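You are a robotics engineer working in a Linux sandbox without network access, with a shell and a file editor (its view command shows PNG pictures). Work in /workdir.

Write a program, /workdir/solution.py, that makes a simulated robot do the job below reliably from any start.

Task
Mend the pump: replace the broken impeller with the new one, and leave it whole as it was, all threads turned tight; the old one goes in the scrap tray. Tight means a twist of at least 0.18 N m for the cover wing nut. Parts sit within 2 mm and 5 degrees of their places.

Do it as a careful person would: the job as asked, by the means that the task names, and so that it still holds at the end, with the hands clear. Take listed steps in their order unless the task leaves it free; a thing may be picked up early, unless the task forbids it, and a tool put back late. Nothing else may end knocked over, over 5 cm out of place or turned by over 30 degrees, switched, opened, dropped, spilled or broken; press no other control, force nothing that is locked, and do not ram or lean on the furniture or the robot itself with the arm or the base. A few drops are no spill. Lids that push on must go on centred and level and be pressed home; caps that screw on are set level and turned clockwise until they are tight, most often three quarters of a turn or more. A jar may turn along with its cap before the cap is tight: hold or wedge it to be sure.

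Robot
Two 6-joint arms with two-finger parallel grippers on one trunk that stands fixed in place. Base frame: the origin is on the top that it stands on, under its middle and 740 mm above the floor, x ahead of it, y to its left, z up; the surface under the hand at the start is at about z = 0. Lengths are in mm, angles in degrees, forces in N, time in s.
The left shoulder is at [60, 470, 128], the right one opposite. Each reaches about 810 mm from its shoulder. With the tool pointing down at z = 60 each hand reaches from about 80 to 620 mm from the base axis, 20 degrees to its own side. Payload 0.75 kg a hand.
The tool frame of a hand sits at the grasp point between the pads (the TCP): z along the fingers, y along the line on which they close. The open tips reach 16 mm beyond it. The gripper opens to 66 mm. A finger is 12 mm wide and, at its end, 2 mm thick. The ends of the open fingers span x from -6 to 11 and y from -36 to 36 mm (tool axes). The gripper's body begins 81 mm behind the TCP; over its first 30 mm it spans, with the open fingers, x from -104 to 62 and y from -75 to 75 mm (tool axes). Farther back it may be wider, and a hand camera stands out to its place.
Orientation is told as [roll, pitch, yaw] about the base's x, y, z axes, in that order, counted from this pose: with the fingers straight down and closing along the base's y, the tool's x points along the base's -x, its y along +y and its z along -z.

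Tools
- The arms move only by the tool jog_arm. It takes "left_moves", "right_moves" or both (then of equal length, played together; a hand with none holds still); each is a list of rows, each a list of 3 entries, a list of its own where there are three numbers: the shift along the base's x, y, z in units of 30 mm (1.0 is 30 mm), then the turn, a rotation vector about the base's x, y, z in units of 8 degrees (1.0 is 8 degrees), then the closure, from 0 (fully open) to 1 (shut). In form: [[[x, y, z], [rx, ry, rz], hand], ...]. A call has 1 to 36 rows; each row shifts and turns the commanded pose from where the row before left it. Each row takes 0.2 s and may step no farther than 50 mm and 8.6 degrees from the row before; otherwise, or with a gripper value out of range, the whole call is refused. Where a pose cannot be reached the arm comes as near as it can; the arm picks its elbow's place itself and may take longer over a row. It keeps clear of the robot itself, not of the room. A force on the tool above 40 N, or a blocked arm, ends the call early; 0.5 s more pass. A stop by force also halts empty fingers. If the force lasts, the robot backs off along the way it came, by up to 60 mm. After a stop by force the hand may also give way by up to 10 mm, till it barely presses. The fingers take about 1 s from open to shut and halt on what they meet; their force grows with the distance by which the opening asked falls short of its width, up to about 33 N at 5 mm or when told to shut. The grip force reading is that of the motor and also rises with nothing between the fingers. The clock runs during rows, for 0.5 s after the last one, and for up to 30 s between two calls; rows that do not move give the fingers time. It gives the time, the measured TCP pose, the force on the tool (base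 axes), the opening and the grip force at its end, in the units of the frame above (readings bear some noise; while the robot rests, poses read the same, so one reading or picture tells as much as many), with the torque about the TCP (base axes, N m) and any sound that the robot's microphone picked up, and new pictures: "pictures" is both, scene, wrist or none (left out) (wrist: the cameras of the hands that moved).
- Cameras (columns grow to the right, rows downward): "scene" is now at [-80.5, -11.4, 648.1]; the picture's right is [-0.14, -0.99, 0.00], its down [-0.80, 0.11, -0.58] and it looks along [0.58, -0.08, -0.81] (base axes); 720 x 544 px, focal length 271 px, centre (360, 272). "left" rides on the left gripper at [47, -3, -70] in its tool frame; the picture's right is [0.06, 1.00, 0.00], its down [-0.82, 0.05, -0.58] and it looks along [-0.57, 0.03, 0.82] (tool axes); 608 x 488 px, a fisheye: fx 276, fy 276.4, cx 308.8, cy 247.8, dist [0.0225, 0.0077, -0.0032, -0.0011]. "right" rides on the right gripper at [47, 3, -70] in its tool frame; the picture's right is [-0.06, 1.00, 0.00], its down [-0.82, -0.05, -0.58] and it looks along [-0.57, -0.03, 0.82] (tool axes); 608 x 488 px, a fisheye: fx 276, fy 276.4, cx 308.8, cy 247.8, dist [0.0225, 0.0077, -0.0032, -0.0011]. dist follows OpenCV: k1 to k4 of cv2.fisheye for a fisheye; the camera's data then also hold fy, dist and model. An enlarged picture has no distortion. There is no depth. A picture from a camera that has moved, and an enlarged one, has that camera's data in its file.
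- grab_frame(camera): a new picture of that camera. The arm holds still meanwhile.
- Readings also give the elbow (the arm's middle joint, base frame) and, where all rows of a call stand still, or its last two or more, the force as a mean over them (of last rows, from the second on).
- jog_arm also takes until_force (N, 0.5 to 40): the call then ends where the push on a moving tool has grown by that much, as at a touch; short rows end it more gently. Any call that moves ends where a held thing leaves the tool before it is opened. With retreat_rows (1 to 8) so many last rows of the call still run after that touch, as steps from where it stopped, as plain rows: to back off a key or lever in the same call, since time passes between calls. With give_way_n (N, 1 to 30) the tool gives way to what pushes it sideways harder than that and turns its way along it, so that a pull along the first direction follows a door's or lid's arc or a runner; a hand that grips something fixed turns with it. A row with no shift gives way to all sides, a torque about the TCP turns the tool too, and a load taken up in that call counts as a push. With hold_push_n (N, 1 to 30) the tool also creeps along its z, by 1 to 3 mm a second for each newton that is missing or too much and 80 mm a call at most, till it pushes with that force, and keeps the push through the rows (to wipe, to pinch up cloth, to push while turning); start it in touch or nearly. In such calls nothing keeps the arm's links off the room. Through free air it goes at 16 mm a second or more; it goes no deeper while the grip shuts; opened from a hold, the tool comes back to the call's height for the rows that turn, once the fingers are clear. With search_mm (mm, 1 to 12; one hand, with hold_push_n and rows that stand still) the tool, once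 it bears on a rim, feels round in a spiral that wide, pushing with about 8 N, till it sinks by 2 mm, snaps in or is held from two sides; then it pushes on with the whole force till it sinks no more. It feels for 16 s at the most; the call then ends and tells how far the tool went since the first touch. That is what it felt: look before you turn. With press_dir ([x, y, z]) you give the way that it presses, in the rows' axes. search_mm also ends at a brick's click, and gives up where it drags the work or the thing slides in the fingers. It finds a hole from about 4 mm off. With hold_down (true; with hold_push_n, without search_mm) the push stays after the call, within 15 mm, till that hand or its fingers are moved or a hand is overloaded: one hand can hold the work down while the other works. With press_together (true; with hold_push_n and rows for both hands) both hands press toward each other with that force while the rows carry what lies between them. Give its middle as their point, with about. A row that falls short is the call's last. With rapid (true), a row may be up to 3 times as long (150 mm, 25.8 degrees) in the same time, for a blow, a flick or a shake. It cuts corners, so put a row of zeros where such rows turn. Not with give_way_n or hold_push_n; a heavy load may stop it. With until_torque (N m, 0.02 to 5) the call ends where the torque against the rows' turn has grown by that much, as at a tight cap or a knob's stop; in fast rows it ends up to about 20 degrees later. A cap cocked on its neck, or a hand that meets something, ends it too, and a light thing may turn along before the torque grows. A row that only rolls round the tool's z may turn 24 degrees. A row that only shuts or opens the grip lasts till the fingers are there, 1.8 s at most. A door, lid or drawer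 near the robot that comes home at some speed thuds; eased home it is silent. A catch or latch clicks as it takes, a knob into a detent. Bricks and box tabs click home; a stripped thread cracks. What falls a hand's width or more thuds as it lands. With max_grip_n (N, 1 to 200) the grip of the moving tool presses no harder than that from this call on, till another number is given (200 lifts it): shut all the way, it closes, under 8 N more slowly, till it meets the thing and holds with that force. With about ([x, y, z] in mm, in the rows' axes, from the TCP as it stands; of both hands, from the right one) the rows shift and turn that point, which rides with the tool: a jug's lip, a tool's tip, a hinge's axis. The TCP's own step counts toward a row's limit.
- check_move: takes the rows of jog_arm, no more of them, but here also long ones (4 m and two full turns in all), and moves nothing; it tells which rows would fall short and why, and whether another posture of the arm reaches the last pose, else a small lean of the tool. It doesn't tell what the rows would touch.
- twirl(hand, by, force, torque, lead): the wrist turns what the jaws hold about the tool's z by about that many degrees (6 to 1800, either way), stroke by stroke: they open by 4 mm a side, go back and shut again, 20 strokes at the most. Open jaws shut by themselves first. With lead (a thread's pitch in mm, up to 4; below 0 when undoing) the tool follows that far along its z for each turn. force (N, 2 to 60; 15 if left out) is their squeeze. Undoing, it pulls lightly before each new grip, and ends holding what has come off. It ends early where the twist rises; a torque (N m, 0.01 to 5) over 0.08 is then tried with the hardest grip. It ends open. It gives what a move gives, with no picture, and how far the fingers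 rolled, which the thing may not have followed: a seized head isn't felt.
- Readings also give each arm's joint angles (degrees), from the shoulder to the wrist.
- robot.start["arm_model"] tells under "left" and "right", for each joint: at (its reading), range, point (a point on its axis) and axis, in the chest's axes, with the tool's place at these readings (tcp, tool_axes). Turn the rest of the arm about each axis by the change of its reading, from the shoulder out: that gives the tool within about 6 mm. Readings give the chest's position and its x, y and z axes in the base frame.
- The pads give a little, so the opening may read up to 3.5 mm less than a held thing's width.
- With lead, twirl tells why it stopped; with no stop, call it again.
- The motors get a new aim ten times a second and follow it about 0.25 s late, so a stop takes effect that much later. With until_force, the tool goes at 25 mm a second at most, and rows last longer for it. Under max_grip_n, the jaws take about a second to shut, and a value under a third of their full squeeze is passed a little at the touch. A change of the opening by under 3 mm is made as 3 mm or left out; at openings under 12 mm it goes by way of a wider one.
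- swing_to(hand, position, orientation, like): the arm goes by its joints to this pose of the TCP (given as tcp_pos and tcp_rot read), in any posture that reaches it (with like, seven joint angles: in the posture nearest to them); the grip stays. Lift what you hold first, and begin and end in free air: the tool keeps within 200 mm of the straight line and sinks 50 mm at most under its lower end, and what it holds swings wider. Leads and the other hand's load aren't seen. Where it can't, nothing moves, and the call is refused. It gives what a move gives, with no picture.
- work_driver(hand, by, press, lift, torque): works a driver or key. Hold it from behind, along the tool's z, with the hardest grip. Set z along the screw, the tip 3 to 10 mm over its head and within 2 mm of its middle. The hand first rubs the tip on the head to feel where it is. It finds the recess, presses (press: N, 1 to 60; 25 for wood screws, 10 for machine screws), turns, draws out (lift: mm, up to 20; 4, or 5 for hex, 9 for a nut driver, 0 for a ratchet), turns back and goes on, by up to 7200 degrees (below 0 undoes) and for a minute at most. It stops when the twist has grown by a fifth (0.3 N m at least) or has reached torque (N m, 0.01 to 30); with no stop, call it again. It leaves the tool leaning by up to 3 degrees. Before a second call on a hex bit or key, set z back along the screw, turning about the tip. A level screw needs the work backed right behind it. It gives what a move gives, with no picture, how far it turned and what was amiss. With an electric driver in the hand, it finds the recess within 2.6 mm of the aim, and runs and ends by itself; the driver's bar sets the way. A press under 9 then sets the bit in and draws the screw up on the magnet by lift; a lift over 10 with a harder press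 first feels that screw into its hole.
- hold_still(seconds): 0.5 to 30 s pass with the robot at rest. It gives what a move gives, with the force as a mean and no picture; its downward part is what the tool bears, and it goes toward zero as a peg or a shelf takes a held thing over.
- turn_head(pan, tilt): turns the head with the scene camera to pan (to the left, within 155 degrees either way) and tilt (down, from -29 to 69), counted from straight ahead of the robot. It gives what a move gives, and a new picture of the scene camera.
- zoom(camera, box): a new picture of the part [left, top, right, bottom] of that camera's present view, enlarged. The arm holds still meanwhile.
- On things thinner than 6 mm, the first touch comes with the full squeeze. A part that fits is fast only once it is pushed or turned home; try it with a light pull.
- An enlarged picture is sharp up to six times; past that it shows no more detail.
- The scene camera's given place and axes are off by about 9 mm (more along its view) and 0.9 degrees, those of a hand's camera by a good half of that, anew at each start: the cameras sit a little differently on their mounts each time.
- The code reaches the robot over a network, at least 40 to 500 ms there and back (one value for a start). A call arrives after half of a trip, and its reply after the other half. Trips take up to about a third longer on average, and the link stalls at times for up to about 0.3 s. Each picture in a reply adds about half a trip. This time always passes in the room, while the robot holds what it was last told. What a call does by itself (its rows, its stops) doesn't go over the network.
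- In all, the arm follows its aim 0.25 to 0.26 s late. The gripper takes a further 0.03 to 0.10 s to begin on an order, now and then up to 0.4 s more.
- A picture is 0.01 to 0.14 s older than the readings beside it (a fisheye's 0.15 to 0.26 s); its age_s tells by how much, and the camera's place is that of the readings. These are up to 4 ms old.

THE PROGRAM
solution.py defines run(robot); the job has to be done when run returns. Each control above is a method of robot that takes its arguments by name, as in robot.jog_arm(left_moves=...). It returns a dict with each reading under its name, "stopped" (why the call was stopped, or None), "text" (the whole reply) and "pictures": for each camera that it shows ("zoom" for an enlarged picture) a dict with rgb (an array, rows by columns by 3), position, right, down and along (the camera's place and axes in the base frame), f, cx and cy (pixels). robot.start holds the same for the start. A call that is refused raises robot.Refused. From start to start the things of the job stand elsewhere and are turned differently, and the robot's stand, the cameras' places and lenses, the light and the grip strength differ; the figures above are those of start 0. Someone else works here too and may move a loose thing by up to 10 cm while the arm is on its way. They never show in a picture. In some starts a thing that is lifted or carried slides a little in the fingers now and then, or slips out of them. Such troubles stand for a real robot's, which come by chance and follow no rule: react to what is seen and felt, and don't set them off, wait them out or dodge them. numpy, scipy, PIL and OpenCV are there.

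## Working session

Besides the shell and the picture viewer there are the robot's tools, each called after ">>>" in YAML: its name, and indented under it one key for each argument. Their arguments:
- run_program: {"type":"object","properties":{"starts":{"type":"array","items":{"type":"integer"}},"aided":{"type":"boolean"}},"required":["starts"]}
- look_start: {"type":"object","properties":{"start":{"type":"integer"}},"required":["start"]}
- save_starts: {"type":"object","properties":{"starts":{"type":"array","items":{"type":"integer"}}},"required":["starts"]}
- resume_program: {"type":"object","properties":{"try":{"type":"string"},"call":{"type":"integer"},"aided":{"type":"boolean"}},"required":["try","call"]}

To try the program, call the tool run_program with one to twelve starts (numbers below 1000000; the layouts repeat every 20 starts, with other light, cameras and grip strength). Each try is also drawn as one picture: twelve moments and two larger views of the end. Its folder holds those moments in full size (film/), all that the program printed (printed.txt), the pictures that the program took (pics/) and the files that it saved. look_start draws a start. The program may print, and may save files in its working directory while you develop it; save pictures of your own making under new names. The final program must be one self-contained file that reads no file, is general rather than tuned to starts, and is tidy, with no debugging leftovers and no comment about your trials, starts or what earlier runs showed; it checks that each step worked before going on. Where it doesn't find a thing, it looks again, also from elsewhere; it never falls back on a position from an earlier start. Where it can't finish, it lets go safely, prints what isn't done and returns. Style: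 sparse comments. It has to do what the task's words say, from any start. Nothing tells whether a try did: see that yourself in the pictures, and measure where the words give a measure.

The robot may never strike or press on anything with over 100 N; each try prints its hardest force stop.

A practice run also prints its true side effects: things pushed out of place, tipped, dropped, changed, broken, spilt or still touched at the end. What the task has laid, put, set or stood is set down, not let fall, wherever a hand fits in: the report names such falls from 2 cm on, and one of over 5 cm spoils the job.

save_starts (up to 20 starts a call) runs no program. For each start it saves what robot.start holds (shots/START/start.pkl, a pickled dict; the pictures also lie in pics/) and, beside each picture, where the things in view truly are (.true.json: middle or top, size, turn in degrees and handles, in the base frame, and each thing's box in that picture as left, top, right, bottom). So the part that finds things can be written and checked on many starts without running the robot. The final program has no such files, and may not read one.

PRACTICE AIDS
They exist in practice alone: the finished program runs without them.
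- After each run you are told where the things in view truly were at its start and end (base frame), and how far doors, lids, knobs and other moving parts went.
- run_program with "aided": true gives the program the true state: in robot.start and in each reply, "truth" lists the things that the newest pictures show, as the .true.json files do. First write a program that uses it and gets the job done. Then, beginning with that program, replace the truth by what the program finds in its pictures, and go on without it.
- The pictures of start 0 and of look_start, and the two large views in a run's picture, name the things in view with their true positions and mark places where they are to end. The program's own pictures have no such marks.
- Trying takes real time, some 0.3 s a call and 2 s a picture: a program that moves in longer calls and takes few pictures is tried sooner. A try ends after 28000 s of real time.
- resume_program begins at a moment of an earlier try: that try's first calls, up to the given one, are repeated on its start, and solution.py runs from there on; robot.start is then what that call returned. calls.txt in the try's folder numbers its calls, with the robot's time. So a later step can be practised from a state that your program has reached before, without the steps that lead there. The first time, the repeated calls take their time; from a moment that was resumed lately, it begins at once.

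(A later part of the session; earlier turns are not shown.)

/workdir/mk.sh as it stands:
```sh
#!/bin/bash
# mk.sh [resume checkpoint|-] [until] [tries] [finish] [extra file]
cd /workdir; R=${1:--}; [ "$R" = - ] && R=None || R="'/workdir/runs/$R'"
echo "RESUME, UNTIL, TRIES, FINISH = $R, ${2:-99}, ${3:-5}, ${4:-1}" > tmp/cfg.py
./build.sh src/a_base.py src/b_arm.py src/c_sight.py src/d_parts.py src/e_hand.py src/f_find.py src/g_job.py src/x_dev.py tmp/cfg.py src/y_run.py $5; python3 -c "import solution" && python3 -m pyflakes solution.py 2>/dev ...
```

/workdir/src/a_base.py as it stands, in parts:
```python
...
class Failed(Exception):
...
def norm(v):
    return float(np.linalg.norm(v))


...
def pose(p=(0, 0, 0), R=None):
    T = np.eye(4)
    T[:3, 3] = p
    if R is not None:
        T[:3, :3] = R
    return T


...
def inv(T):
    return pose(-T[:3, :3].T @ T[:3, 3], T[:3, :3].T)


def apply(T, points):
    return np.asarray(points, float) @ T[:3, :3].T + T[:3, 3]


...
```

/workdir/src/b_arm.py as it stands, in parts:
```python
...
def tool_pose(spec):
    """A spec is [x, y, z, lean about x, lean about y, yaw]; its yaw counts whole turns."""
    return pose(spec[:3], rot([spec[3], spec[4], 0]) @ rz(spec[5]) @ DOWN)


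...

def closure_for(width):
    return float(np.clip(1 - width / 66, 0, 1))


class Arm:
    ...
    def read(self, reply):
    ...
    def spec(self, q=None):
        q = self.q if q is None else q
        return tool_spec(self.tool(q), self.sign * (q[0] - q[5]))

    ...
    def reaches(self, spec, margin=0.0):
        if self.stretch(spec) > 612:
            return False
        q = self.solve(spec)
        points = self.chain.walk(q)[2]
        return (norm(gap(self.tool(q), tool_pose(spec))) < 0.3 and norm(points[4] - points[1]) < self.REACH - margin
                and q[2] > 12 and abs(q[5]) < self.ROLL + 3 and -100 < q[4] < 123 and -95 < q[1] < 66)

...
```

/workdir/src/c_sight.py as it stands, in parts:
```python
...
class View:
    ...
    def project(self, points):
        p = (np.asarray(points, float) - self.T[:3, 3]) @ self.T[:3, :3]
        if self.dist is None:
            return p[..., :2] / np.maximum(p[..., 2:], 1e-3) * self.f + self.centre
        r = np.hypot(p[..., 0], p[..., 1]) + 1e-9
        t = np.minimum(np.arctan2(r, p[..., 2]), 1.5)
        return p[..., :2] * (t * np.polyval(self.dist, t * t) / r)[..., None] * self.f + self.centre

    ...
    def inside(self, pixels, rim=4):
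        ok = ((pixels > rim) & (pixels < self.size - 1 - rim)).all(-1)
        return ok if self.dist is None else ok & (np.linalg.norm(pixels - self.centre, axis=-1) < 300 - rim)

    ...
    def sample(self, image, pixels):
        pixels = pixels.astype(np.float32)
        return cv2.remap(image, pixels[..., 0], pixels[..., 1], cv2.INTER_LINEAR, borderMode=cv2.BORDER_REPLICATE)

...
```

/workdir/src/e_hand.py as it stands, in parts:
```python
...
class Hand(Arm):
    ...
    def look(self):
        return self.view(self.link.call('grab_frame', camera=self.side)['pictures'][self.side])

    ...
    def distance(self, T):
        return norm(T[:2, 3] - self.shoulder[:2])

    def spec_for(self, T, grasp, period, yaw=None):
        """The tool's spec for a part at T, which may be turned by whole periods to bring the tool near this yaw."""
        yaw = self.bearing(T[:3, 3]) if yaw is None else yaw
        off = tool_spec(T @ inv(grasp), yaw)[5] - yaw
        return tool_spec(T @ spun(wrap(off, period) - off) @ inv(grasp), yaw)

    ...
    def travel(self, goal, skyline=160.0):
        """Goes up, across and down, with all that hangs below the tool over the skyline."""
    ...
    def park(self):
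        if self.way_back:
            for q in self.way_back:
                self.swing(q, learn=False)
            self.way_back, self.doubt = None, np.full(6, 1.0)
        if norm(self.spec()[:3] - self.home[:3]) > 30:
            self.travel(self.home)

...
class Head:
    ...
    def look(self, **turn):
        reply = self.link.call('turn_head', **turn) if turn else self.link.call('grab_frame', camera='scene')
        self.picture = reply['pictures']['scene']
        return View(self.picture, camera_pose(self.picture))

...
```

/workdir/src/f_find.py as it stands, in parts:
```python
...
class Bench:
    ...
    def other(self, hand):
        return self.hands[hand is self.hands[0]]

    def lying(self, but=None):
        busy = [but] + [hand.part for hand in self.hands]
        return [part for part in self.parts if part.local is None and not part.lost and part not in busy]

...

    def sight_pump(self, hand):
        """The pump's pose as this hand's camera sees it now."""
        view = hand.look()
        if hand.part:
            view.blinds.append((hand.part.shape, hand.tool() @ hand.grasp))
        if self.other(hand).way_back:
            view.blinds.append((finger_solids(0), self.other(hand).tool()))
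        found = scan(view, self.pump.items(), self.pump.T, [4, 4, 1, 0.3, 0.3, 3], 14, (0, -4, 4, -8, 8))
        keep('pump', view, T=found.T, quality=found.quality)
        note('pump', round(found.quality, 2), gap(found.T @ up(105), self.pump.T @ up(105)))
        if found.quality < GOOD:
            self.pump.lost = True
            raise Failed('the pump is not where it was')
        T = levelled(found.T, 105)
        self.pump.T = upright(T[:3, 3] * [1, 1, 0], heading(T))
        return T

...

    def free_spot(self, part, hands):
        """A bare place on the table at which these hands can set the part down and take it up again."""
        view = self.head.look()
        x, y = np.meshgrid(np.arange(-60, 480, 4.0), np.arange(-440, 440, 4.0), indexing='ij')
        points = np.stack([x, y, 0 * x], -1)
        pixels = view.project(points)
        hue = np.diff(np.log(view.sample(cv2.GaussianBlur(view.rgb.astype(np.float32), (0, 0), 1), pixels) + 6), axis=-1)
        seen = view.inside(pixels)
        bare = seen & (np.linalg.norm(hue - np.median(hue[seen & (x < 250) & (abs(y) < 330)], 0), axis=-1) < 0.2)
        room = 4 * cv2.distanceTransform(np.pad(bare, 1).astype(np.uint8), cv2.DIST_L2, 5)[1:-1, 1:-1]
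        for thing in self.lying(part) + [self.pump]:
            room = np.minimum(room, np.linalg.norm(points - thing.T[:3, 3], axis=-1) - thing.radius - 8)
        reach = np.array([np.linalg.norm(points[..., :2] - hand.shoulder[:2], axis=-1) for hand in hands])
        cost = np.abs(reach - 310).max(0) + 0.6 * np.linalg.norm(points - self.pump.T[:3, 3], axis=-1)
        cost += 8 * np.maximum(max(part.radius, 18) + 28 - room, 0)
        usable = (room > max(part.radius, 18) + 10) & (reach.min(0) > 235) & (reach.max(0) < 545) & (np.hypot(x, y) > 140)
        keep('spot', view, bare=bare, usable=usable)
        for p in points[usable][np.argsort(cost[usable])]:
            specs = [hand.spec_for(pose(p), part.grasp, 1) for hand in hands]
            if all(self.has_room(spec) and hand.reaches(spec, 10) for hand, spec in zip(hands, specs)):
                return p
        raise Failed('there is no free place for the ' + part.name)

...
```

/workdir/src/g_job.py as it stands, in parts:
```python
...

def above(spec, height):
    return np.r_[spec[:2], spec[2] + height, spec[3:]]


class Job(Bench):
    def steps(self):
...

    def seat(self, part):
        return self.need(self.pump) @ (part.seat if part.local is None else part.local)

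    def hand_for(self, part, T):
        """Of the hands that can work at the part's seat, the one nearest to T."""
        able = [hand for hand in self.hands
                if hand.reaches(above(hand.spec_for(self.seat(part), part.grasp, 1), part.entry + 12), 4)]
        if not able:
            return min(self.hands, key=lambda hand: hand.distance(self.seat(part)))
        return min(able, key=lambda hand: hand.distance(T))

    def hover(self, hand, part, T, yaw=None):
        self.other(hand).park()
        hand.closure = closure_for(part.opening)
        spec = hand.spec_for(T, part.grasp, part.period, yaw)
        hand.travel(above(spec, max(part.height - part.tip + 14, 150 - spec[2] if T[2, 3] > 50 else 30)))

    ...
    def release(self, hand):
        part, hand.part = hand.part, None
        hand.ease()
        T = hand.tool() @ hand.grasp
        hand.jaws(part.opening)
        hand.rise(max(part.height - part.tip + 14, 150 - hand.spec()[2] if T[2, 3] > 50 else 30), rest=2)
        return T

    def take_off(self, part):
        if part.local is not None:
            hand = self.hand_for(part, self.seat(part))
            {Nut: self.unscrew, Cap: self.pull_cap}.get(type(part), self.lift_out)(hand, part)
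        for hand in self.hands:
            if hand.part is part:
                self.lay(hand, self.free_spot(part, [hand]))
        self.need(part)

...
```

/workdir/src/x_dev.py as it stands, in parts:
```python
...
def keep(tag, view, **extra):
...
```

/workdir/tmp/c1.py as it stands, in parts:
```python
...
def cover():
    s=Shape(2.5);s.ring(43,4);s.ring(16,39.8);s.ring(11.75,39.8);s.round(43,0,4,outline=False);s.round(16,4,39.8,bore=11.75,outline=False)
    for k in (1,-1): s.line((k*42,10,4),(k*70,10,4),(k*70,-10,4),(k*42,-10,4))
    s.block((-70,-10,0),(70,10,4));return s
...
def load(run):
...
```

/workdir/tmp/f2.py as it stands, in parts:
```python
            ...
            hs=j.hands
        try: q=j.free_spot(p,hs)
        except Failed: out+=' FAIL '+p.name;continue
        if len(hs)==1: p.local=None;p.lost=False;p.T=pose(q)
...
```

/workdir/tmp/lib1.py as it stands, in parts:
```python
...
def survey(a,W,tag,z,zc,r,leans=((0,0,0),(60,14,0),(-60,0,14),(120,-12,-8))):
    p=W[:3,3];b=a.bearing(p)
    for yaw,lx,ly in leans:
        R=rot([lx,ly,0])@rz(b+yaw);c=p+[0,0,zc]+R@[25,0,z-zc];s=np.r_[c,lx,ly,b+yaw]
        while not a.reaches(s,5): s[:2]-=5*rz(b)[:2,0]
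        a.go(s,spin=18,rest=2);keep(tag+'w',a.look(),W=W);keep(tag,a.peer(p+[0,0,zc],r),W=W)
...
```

View /workdir/tmp/a.jpg

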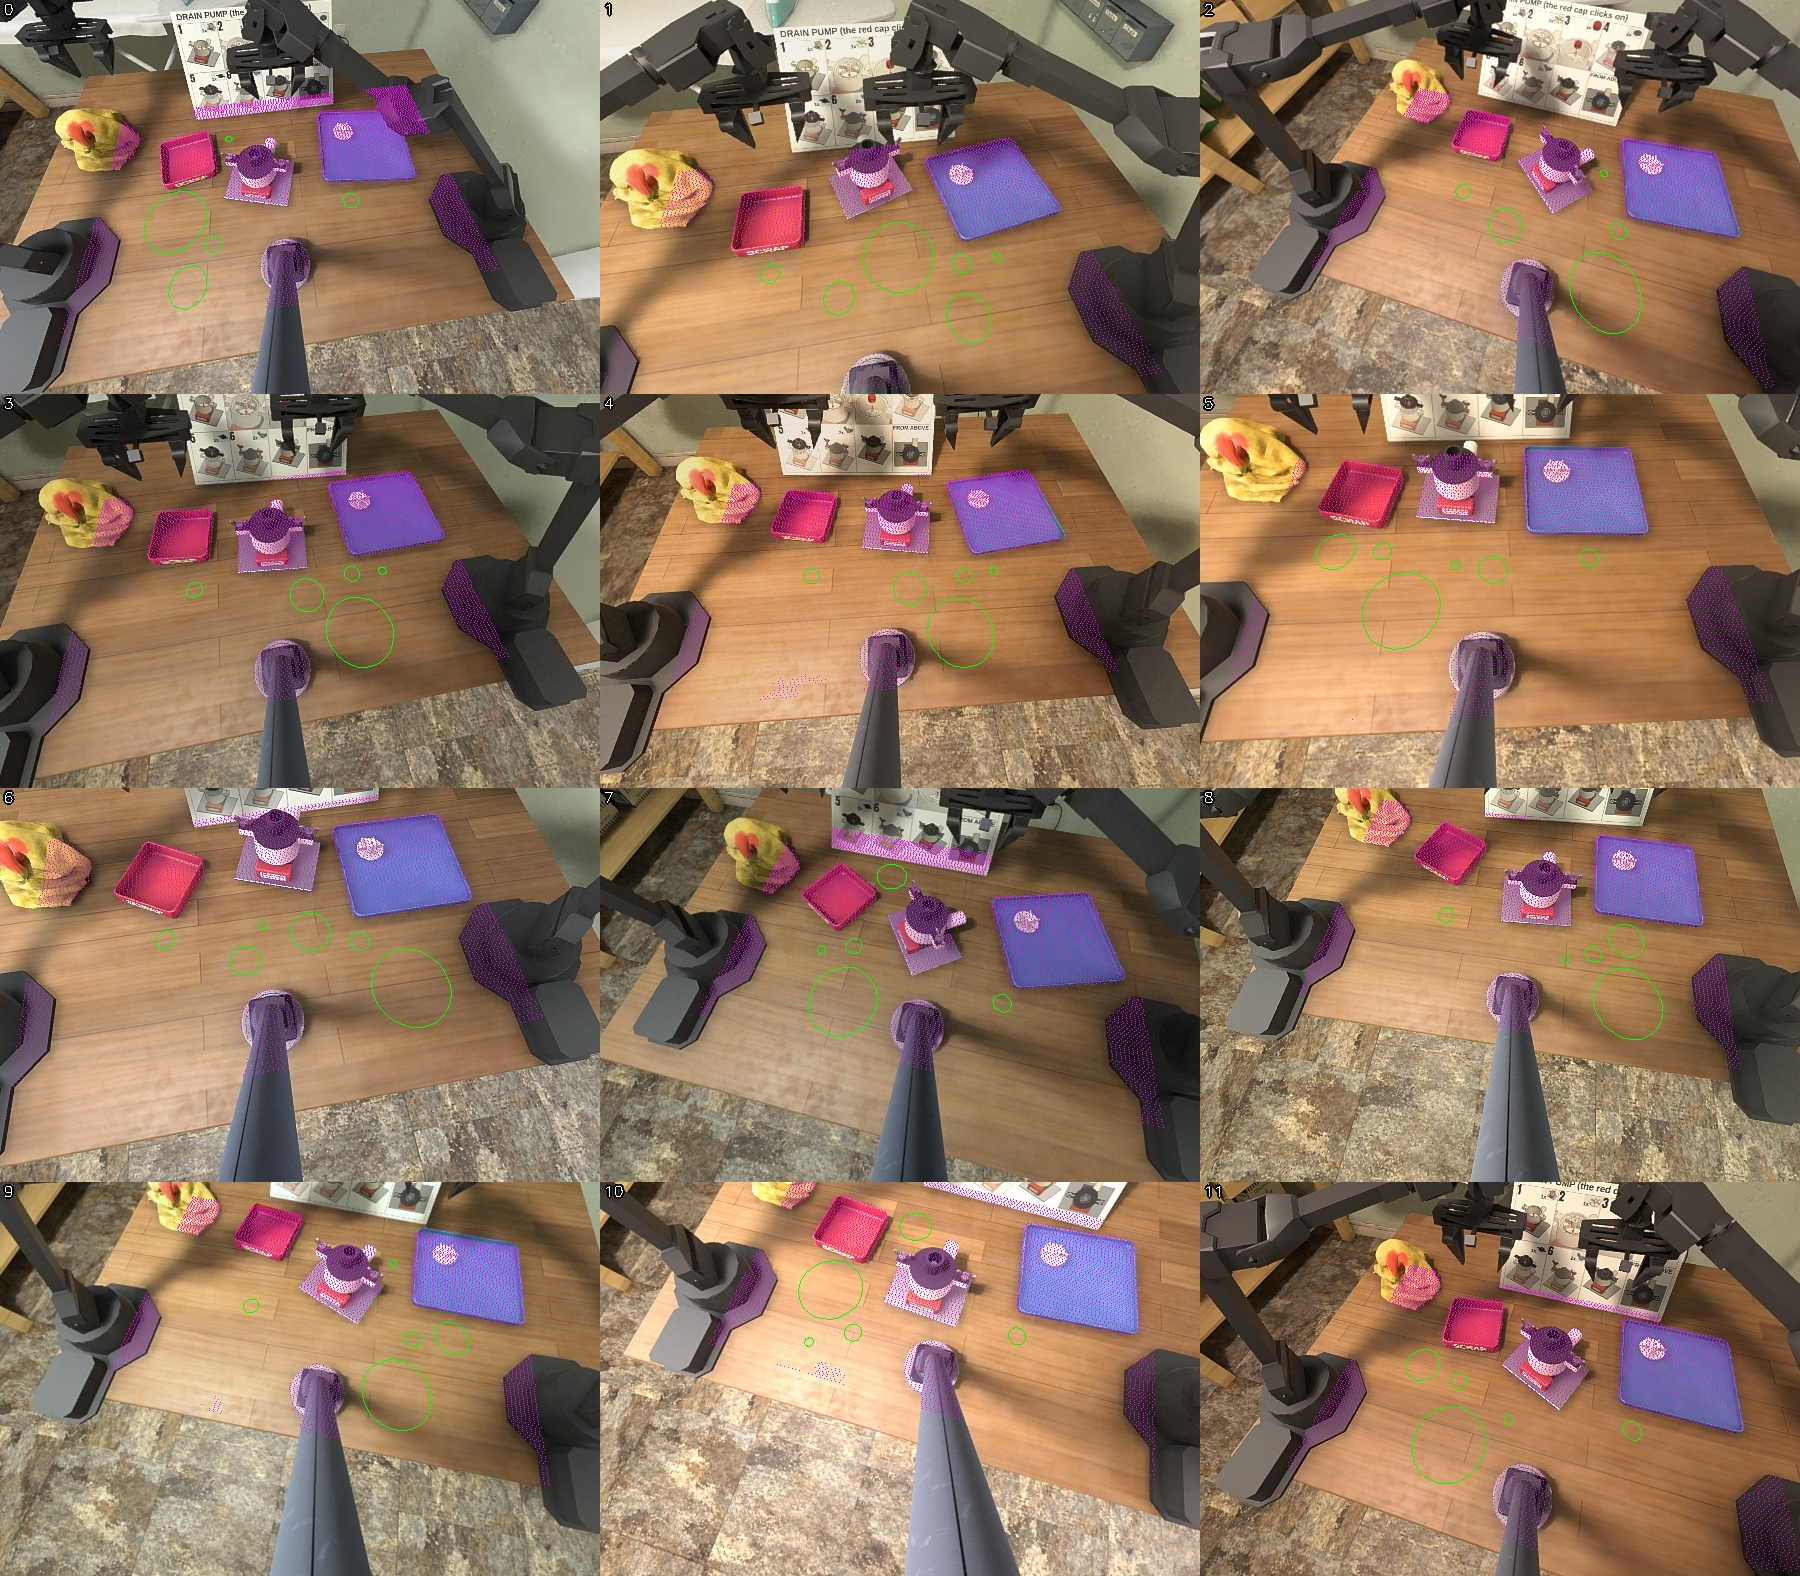

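```bash
cd /workdir; python3 - <<'E'
import json
for k in range(20):
    th=json.load(open('shots/%d/pics/000_scene.true.json'%k))['things']
    print(k,' | '.join('%s (%d,%d) %d'%(t['name'].split()[-1] if 'tray' not in t['name'] else t['name'],*t['centre'][:2],t.get('yaw',0)) for t in th if 'centre' in t and t['name'] in('pump cover','scrap tray','new impeller') ))
print([ (t['name'],t.get('centre'),t.get('size')) for t in th])
E
```

```text
0 impeller (329,-200) -96 | cover (209,45) -105 | scrap tray (285,231) -78
1 impeller (379,-243) -81 | cover (383,-26) -71 | scrap tray (316,185) -89
2 impeller (363,-252) -86 | cover (266,-16) -136 | scrap tray (327,194) -90
3 impeller (369,-256) -89 | cover (267,-10) -95 | scrap tray (324,196) -95
4 impeller (370,-256) -83 | cover (291,-34) -99 | scrap tray (337,193) -100
5 impeller (395,-167) -93 | cover (338,43) -97 | scrap tray (340,240) -104
6 impeller (325,-250) -90 | cover (325,-52) -109 | scrap tray (308,183) -119
7 impeller (291,-206) -73 | cover (203,25) -147 | scrap tray (253,241) -121
8 impeller (376,-234) -91 | cover (234,-29) -86 | scrap tray (328,195) -114
9 impeller (385,-256) -92 | cover (250,-17) -115 | scrap tray (368,182) -101
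10 impeller (323,-207) -87 | cover (166,43) -95 | scrap tray (260,248) -98
11 impeller (381,-225) -90 | cover (264,8) -115 | scrap tray (325,196) -82
12 impeller (375,-250) -92 | cover (244,-45) -127 | scrap tray (304,158) -67
13 impeller (380,-250) -90 | cover (293,-35) -99 | scrap tray (331,181) -73
14 impeller (398,-257) -82 | cover (259,-39) -65 | scrap tray (314,195) -88
15 impeller (368,-194) -88 | cover (281,64) -138 | scrap tray (366,245) -89
16 impeller (328,-251) -77 | cover (283,-62) -96 | scrap tray (256,140) -97
17 impeller (389,-238) -91 | cover (342,-12) -88 | scrap tray (332,186) -60
18 impeller (382,-234) -102 | cover (356,-4) -130 | scrap tray (366,195) -87
19 impeller (380,-150) -90 | cover (236,49) -42 | scrap tray (310,297) -88
[('drain pump', [242.0, 56.0, 59.0], [160.0, 138.0, 118.0]), ('new impeller', [380.0, -150.0, 16.0], [56.0, 56.0, 24.0]), ('lint screen', [236.0, 49.0, 112.0], [75.0, 75.0, 24.0]), ('pump cover', [236.0, 49.0, 125.0], [140.0, 86.0, 40.0]), ('cover wing nut', [192.0, 89.0, 120.0], [36.0, 16.0, 20.0]), ('cover wing nut', [281.0, 9.0, 120.0], [36.0, 16.0, 20.0]), ('scrap tray', None, [124.0, 124.0]), ('scrap tray', [310.0, 297.0, 18.0], [130.0, 130.0, 35.0]), ('blue parts tray', [335.0, -200.0, 8.0], [240.0, 220.0, 16.0]), ('drain pump leaflet', [565.0, 130.0, 133.0], [420.0, 193.0, 265.0]), ('yellow t-shirt', [436.0, 537.0, 34.0], None)]
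```

```bash
cd /workdir; python3 - <<'E'
import re
s=open('src/f_find.py').read()
a=s.index('    def free_spot(')
new='''    def survey(self, part):
        """Points on the table, and how far each is from anything but bare wood."""
        view = self.head.look()
        x, y = np.meshgrid(np.arange(-60, 480, 4.0), np.arange(-440, 440, 4.0), indexing='ij')
        points = np.stack([x, y, 0 * x], -1)
        pixels = view.project(points)
        hue = np.diff(np.log(view.sample(cv2.GaussianBlur(view.rgb.astype(np.float32), (0, 0), 1), pixels) + 6), axis=-1)
        seen = view.inside(pixels)
        bare = seen & (np.linalg.norm(hue - np.median(hue[seen & (x < 250) & (abs(y) < 330)], 0), axis=-1) < 0.2)
        room = 4 * cv2.distanceTransform(np.pad(bare, 1).astype(np.uint8), cv2.DIST_L2, 5)[1:-1, 1:-1]
        keep('spot', view, bare=bare)
        points, room = points.reshape(-1, 3), room.ravel()
        for thing in self.lying(part) + [self.pump]:
            room = np.minimum(room, np.linalg.norm(points - thing.T[:3, 3], axis=1) - thing.radius - 8)
        return points, room

    def best_spot(self, points, room, part, hands):
        size, middle = max(part.radius, 18), self.pump.T[:3, 3]
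        reach = np.array([np.linalg.norm(points[:, :2] - hand.shoulder[:2], axis=1) for hand in hands])
        cost = np.abs(reach - 310).max(0) + 0.6 * np.linalg.norm(points - middle, axis=1) + 8 * np.maximum(size + 28 - room, 0)
        usable = ((room > size + 10) & (reach.min(0) > 215) & (reach.max(0) < 555)
                  & (np.linalg.norm(points, axis=1) > 125) & (points[:, 0] < middle[0]))
        for p in points[usable][np.argsort(cost[usable])]:
            specs = [hand.spec_for(pose(p), part.grasp, 1) for hand in hands]
            if all(self.has_room(spec, part) and hand.reaches(spec, 10) for hand, spec in zip(hands, specs)):
                return p
        return None

    def free_spot(self, part, hands):
        """A bare place at which these hands can set the part down; room is left for the cover and for a handover."""
        points, room = self.survey(part)
        later = [(self.new, self.hands)] if len(hands) == 1 else []
        if self.cover.local is not None:
            later.append((self.cover, [self.hand_for(self.cover, self.pump.T)]))
        rooms = [room]
        for thing, users in later[::-1]:
            p = self.best_spot(points, rooms[-1], thing, users)
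            if p is not None:
                rooms.append(np.minimum(rooms[-1], np.linalg.norm(points - p, axis=1) - thing.radius - 14))
        for room in rooms[::-1]:
            p = self.best_spot(points, room, part, hands)
            if p is not None:
                return p
        raise Failed('there is no free place for the ' + part.name)

    def has_room(self, spec, part):
        """Whether the gripper's body stays clear of the pump and of the robot's trunk."""
        stud = 132 if part.level > 104 else 120
        posts = [((0, 0, 108), 50), ((60, 0, stud), 22), ((-60, 0, stud), 22), ((0, 0, 148 if part.level > 104 else 108), 24)]
        for top, radius in [(apply(self.pump.T, p), r) for p, r in posts] + [(np.array([0, 0, 700.0]), 35)]:
            p = apply(inv(tool_pose(spec)), top)
            if p[2] < -81 and norm(p[:2] - np.clip(p[:2], (-104, -75), (62, 75))) < radius:
                return False
        return True
'''
s=s[:a]+new
g=open('src/g_job.py').read()
a=g.index('    def seat(self, part):');b=g.index('    def hover(')
blk=g[a:b];g=g[:a]+g[b:]
s=s.replace('    def sight_pump(',blk+'    def sight_pump(')
ab='''def above(spec, height):
    return np.r_[spec[:2], spec[2] + height, spec[3:]]


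'''
g=g.replace(ab,'')
bb=open('src/b_arm.py').read().replace('def closure_for',ab+'def closure_for')
open('src/b_arm.py','w').write(bb);open('src/g_job.py','w').write(g);open('src/f_find.py','w').write(s)
E
./mk.sh; time python3 tmp/f2.py
```

```text
0 nutR(128,-168) nutL(172,220) coverL(56,160) FAIL lint screen capL(180,288)
1 nutR(236,-132) nutL(196,192) coverR(120,80) screenR(136,-168) capR(44,-160) impellerR(236,0)
2 nutR(-16,-168) nutL(180,184) coverR(112,-164) screenR(4,-260) capR(124,-40)
3 nutR(-20,-168) nutL(180,184) coverR(112,80) screenR(140,-168) capR(48,-144)
4 nutR(-12,-168) nutL(180,184) coverR(136,72) screenR(152,-172) capR(60,-160)
5 nutR(200,-192) nutL(64,160) coverL(160,-28) screenL(220,204) capL(136,164) impellerL(104,80)
6 nutR(180,-84) nutL(200,192) coverR(164,52) screenR(112,-188) capR(24,-160) impellerR(104,-80)
7 nutR(92,-160) nutL(144,268) coverL(68,160) screenL(-12,264) FAIL red cap
8 nutR(172,-264) nutL(160,176) coverR(92,-160) screenR(-4,-260) capR(-24,-172)
9 nutR(208,-248) nutL(180,184) coverR(108,-164) screenR(0,-256) capR(-16,-164)
10 nutR(132,-168) nutL(164,280) coverL(64,208) FAIL lint screen FAIL red cap
11 nutR(172,-180) nutL(36,160) coverL(240,348) screenL(180,184) capL(104,132)
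12 nutR(164,-268) nutL(160,176) coverR(116,76) screenR(36,-164) capR(124,-208)
13 nutR(12,-164) nutL(180,184) coverR(144,72) screenR(156,-176) capR(192,-260)
14 nutR(-16,-168) nutL(180,184) coverR(112,-164) screenR(180,-288) capR(124,-44)
15 nutL(236,224) nutL(280,284) coverL(156,-76) screenL(132,168) capL(40,160) impellerL(132,56)
16 nutR(-16,-232) nutR(-28,-168) coverR(96,-156) screenR(132,-12) capR(132,-264) impellerR(104,80)
17 nutR(12,-164) nutL(212,200) coverR(156,32) screenR(176,-180) capR(84,-168) impellerR(104,-80)
18 nutR(0,-164) nutL(232,212) coverR(164,12) screenR(164,-176) capR(72,-160) FAIL broken impeller
19 nutL(184,228) nutL(192,300) coverL(104,-80) screenL(84,160) capL(-8,168)
real	0m6.001s
user	0m5.809s
sys	0m0.350s
```

```bash
cd /workdir; python3 - <<'E'
s=open('src/f_find.py').read()
s=s.replace("""        cost = np.abs(reach - 310).max(0) + 0.6 * np.linalg.norm(points - middle, axis=1) + 8 * np.maximum(size + 28 - room, 0)
        usable = ((room > size + 10) & (reach.min(0) > 215) & (reach.max(0) < 555)
                  & (np.linalg.norm(points, axis=1) > 125) & (points[:, 0] < middle[0]))
""","""        cost = np.abs(reach - 310).max(0) + 0.6 * np.linalg.norm(points - middle, axis=1)
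        cost += 8 * np.maximum(size + 28 - room, 0) + 3 * np.maximum(points[:, 0] - middle[0], 0)
        usable = ((room > size + 10) & (reach.min(0) > 215) & (reach.max(0) < 555)
                  & (np.linalg.norm(points, axis=1) > 125) & (points[:, 0] < middle[0] + 70))
""")
open('src/f_find.py','w').write(s)
t=open('tmp/f2.py').read()
t=t.replace("        try: q=j","        if p is not j.new: p.local=None\n        try: q=j")
open('tmp/f2.py','w').write(t)
E
./mk.sh; time python3 tmp/f2.py
```

```text
0 nutR(128,-168) nutL(172,220) coverL(56,160) screenL(248,364) capL(180,288)
1 nutR(236,-132) nutL(196,192) coverR(104,-164) screenR(128,-20) capR(196,-76) impellerR(236,0)
2 nutR(-16,-168) nutL(180,184) coverR(124,-196) screenR(124,56) capR(8,-240)
3 nutR(-20,-168) nutL(180,184) coverR(108,-164) screenR(0,-256) capR(132,-48)
4 nutR(-12,-168) nutL(180,184) coverR(120,-164) screenR(12,-260) capR(168,-280)
5 nutR(200,-192) nutL(64,160) coverL(192,188) screenL(244,324) capL(104,100) impellerL(192,0)
6 nutR(180,-84) nutL(200,192) coverR(80,-160) screenR(-8,-264) capR(116,-48) impellerR(184,0)
7 nutR(92,-160) nutL(144,268) coverL(68,160) screenL(-12,264) FAIL red cap
8 nutR(172,-264) nutL(160,176) coverR(92,-160) screenR(-4,-260) capR(-24,-172)
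9 nutR(208,-248) nutL(180,184) coverR(108,-164) screenR(0,-256) capR(-16,-164)
10 nutR(132,-168) nutL(172,284) coverL(68,208) FAIL lint screen FAIL red cap
11 nutR(172,-180) nutL(36,160) coverL(168,180) screenL(264,328) capL(124,64)
12 nutR(164,-268) nutL(160,176) coverR(88,-160) screenR(-4,-264) capR(-28,-172)
13 nutR(12,-164) nutL(180,184) coverR(144,-168) screenR(28,-256) capR(192,-284)
14 nutR(-16,-168) nutL(180,184) coverR(112,-164) screenR(180,-288) capR(124,-44)
15 nutL(236,224) nutL(280,284) coverL(116,164) screenL(280,376) capL(-8,168) impellerL(132,0)
16 nutR(-16,-232) nutR(-28,-168) coverR(96,-156) screenR(132,-12) capR(132,-264) impellerR(104,80)
17 nutR(12,-164) nutL(212,200) coverR(144,-172) screenR(24,-256) capR(116,-48) impellerR(192,0)
18 nutR(0,-164) nutL(232,212) coverR(132,-168) screenR(16,-256) capR(124,-44) impellerR(200,0)
19 nutL(184,228) nutL(192,300) coverL(68,160) screenL(288,188) capL(-16,252)
real	0m5.717s
user	0m5.663s
sys	0m0.256s
```

```bash
cd /workdir; python3 - <<'E'
s=open('src/f_find.py').read()
s=s.replace("""3 * np.maximum(points[:, 0] - middle[0], 0)""","""3 * np.abs(points[:, 0] - np.clip(points[:, 0], 50, middle[0]))""")
a=s.index('    def hand_for(');b=s.index('    def sight_pump(')
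s=s[:a]+'''    def able_hands(self, part, T):
        """The hands that can work at the part's seat, the one nearest to T first."""
        able = [hand for hand in self.hands
                if hand.reaches(above(hand.spec_for(self.seat(part), part.grasp, 1), part.entry + 12), 4)]
        able = able or [min(self.hands, key=lambda hand: hand.distance(self.seat(part)))]
        return sorted(able, key=lambda hand: hand.distance(T))

    def hand_for(self, part, T):
        return self.able_hands(part, T)[0]

'''+s[b:]
s=s.replace("""        if self.cover.local is not None:
            later""","""        if self.cover.local is not None and part is not self.cover:
            later""")
s=s.replace("""        for room in rooms[::-1]:
            p = self.best_spot(points, room, part, hands)
            if p is not None:
                return p
        raise Failed('there is no free place for the ' + part.name)
""","""        spots = (self.best_spot(points, room, part, hands) for room in rooms[::-1])
        return next((p for p in spots if p is not None), None)
""")
open('src/f_find.py','w').write(s)
g=open('src/g_job.py').read()
g=g.replace("""            hand = self.hand_for(part, self.seat(part))
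            {Nut: self.unscrew""","""            able = self.able_hands(part, self.seat(part))
            hand = next((hand for hand in able if self.free_spot(part, [hand]) is not None), able[0])
            {Nut: self.unscrew""")
g=g.replace("""        part = hand.part
        self.other(hand).park()
        hand.travel(above(hand.spec_for(pose(p)""","""        part = hand.part
        if p is None:
            raise Failed('there is no free place for the ' + part.name)
        self.other(hand).park()
        hand.travel(above(hand.spec_for(pose(p)""")
open('src/g_job.py','w').write(g)
t=open('tmp/f2.py').read()
t=t.replace("        if p is not j.new: p.local=None\n","        if p not in (j.old,j.new): h=next((h for h in j.able_hands(p,j.seat(p)) if j.free_spot(p,[h]) is not None),h);hs=[h]\n        if p is not j.new: p.local=None\n")
t=t.replace("        try: q=j.free_spot(p,hs)\n        except Failed: out+=","        q=j.free_spot(p,hs)\n        if q is None: out+=")
open('tmp/f2.py','w').write(t)
E
./mk.sh - 99 2 0; time python3 tmp/f2.py
```

```text
0 nutR(128,-168) nutL(172,220) coverL(56,160) screenL(248,364) capL(180,288)
1 nutR(236,-132) nutL(196,192) coverR(104,-164) screenR(128,-20) capR(196,-76) impellerR(236,0)
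2 nutR(128,-36) nutL(180,184) coverR(112,-164) screenR(168,-284) capR(320,-148)
3 nutR(132,-48) nutL(180,184) coverR(100,-168) screenR(-4,-260) capR(160,-276)
4 nutR(168,-284) nutL(180,184) coverR(120,-164) screenR(12,-260) capR(-4,-168)
5 nutR(200,-192) nutL(64,160) coverL(192,188) screenL(244,324) capL(104,100) impellerL(192,0)
6 nutR(180,-84) nutL(200,192) coverR(80,-160) screenR(116,80) capR(116,-48) impellerR(184,0)
7 nutR(92,-160) nutL(144,268) coverL(68,160) screenL(-8,264) capR(52,-220)
8 nutR(172,-264) nutL(160,176) coverR(92,-160) screenR(-4,-260) capR(188,-208)
9 nutR(208,-248) nutL(180,184) coverR(108,-164) screenR(4,-260) capR(120,-40)
10 nutR(132,-168) nutL(172,284) coverL(68,208) screenR(44,-140) capR(84,-224)
11 nutR(172,-180) nutL(44,140) coverL(168,180) screenL(264,328) capL(124,64)
12 nutR(164,-268) nutL(160,176) coverR(88,-160) screenR(-4,-264) capR(116,-48)
13 nutR(192,-292) nutL(180,184) coverR(144,-168) screenR(4,-144) capR(52,-252)
14 nutR(196,-264) nutL(180,184) coverR(112,-164) screenR(4,-260) capR(124,-44)
15 nutL(236,224) nutL(280,284) coverL(116,164) screenL(280,376) capL(180,272) impellerL(132,0)
16 nutR(136,-268) nutR(32,-256) coverR(104,-148) screenR(132,-4) capR(-16,-180) impellerR(104,80)
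17 nutR(116,-48) nutL(212,200) coverR(144,-172) screenR(112,72) capR(192,-288) impellerR(192,0)
18 nutR(120,-36) nutL(232,212) coverR(132,-168) screenR(116,68) capR(196,-76) impellerR(200,0)
19 nutL(184,228) nutL(192,300) coverL(68,160) screenL(288,188) capL(128,264)
real	0m10.603s
user	0m10.401s
sys	0m0.383s
```

>>> run_program:
  starts: [3,5]

```text
start 3: the program ran to its end; ended at 1156 s after 737 calls; force stops 0; side effects: none; picture: runs/022_start3/film.png
truly, at the start (base frame, mm): drain pump middle [276.0, -11.0, 59.0], turned -95.0 degrees; new impeller middle [369.0, -256.0, 16.0], turned -89.0 degrees; lint screen middle [267.0, -10.0, 112.0], turned -95.0 degrees; pump cover middle [267.0, -10.0, 125.0], turned -95.0 degrees; cover wing nut middle [272.0, 49.0, 120.0], turned -95.0 degrees; cover wing nut middle [262.0, -70.0, 120.0], turned -95.0 degrees; scrap tray top [324.0, 196.0, 4.0], turned -95.0 degrees; scrap tray middle [324.0, 196.0, 18.0], turned -95.0 degrees; drain pump leaflet middle [576.0, -41.0, 133.0], turned -94.0 degrees; blue parts tray middle [325.0, -307.0, 8.0], turned -89.0 degrees; yellow t-shirt middle [436.0, 437.0, 34.0], its own corners (two of the hem, then the upper outer ends) [[437.0, 368.0, 2.0], [437.0, 424.0, 1.0], [530.0, 465.0, 1.0], [355.0, 378.0, 5.0]], the middle of its top edge [442.0, 528.0, 2.0], 21% lying open
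truly, at the end (base frame, mm): drain pump middle [281.0, -22.0, 59.0], turned -99.0 degrees; lint screen middle [271.0, -20.0, 112.0], turned -101.0 degrees; pump cover middle [272.0, -20.0, 125.0], turned -99.0 degrees; cover wing nut middle [282.0, 39.0, 120.0], turned 60.0 degrees; cover wing nut middle [262.0, -79.0, 120.0], turned 4.0 degrees; broken impeller middle [324.0, 196.0, 16.0], turned -71.0 degrees; scrap tray top [324.0, 196.0, 4.0], turned -95.0 degrees; yellow t-shirt middle [436.0, 437.0, 34.0], its own corners (two of the hem, then the upper outer ends) [[437.0, 368.0, 2.0], [437.0, 424.0, 1.0], [530.0, 465.0, 1.0], [355.0, 378.0, 5.0]], the middle of its top edge [442.0, 528.0, 2.0], 21% lying open; scrap tray middle [324.0, 196.0, 18.0], turned -95.0 degrees; blue parts tray middle [325.0, -307.0, 8.0], turned -89.0 degrees; drain pump leaflet middle [576.0, -41.0, 133.0], turned -94.0 degrees
  return _methods._mean(a, axis=axis, dtype=dtype,
  ret = ret.dtype.type(ret / rcount)
Trouble: the red cap does not go on

start 5: the program ran to its end; ended at 106 s after 60 calls; force stops 0; side effects: none; picture: runs/022_start5/film.png
truly, at the start (base frame, mm): drain pump middle [347.0, 42.0, 59.0], turned -97.0 degrees; new impeller middle [395.0, -167.0, 16.0], turned -93.0 degrees; pump cover middle [338.0, 43.0, 125.0], turned -97.0 degrees; cover wing nut middle [345.0, 103.0, 120.0], turned -97.0 degrees; cover wing nut middle [331.0, -16.0, 120.0], turned -97.0 degrees; scrap tray top [340.0, 240.0, 4.0], turned -104.0 degrees; scrap tray middle [340.0, 240.0, 18.0], turned -104.0 degrees; blue parts tray middle [348.0, -215.0, 8.0], turned -93.0 degrees; drain pump leaflet middle [591.0, 1.0, 133.0], turned -90.0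 degrees; yellow t-shirt middle [436.0, 487.0, 34.0], its own corners (two of the hem, then the upper outer ends) [[437.0, 418.0, 2.0], [437.0, 474.0, 1.0], [530.0, 515.0, 1.0], [355.0, 428.0, 5.0]], the middle of its top edge [442.0, 578.0, 2.0], 21% lying open
truly, at the end (base frame, mm): drain pump middle [347.0, 42.0, 59.0], turned -97.0 degrees; new impeller middle [395.0, -167.0, 16.0], turned -93.0 degrees; lint screen middle [338.0, 43.0, 112.0], turned -97.0 degrees; pump cover middle [338.0, 43.0, 125.0], turned -97.0 degrees; cover wing nut middle [345.0, 103.0, 120.0], turned -97.0 degrees; cover wing nut middle [331.0, -16.0, 120.0], turned -97.0 degrees; scrap tray top [340.0, 240.0, 4.0], turned -104.0 degrees; scrap tray middle [340.0, 240.0, 18.0], turned -104.0 degrees; drain pump leaflet middle [591.0, 1.0, 133.0], turned -90.0 degrees; blue parts tray middle [348.0, -215.0, 8.0], turned -93.0 degrees
  return _methods._mean(a, axis=axis, dtype=dtype,
  ret = ret.dtype.type(ret / rcount)
Trouble: the left camera does not make out the pump
Trouble: the left camera does not make out the pump
Not done: find the pump, the new impeller and the scrap tray
```

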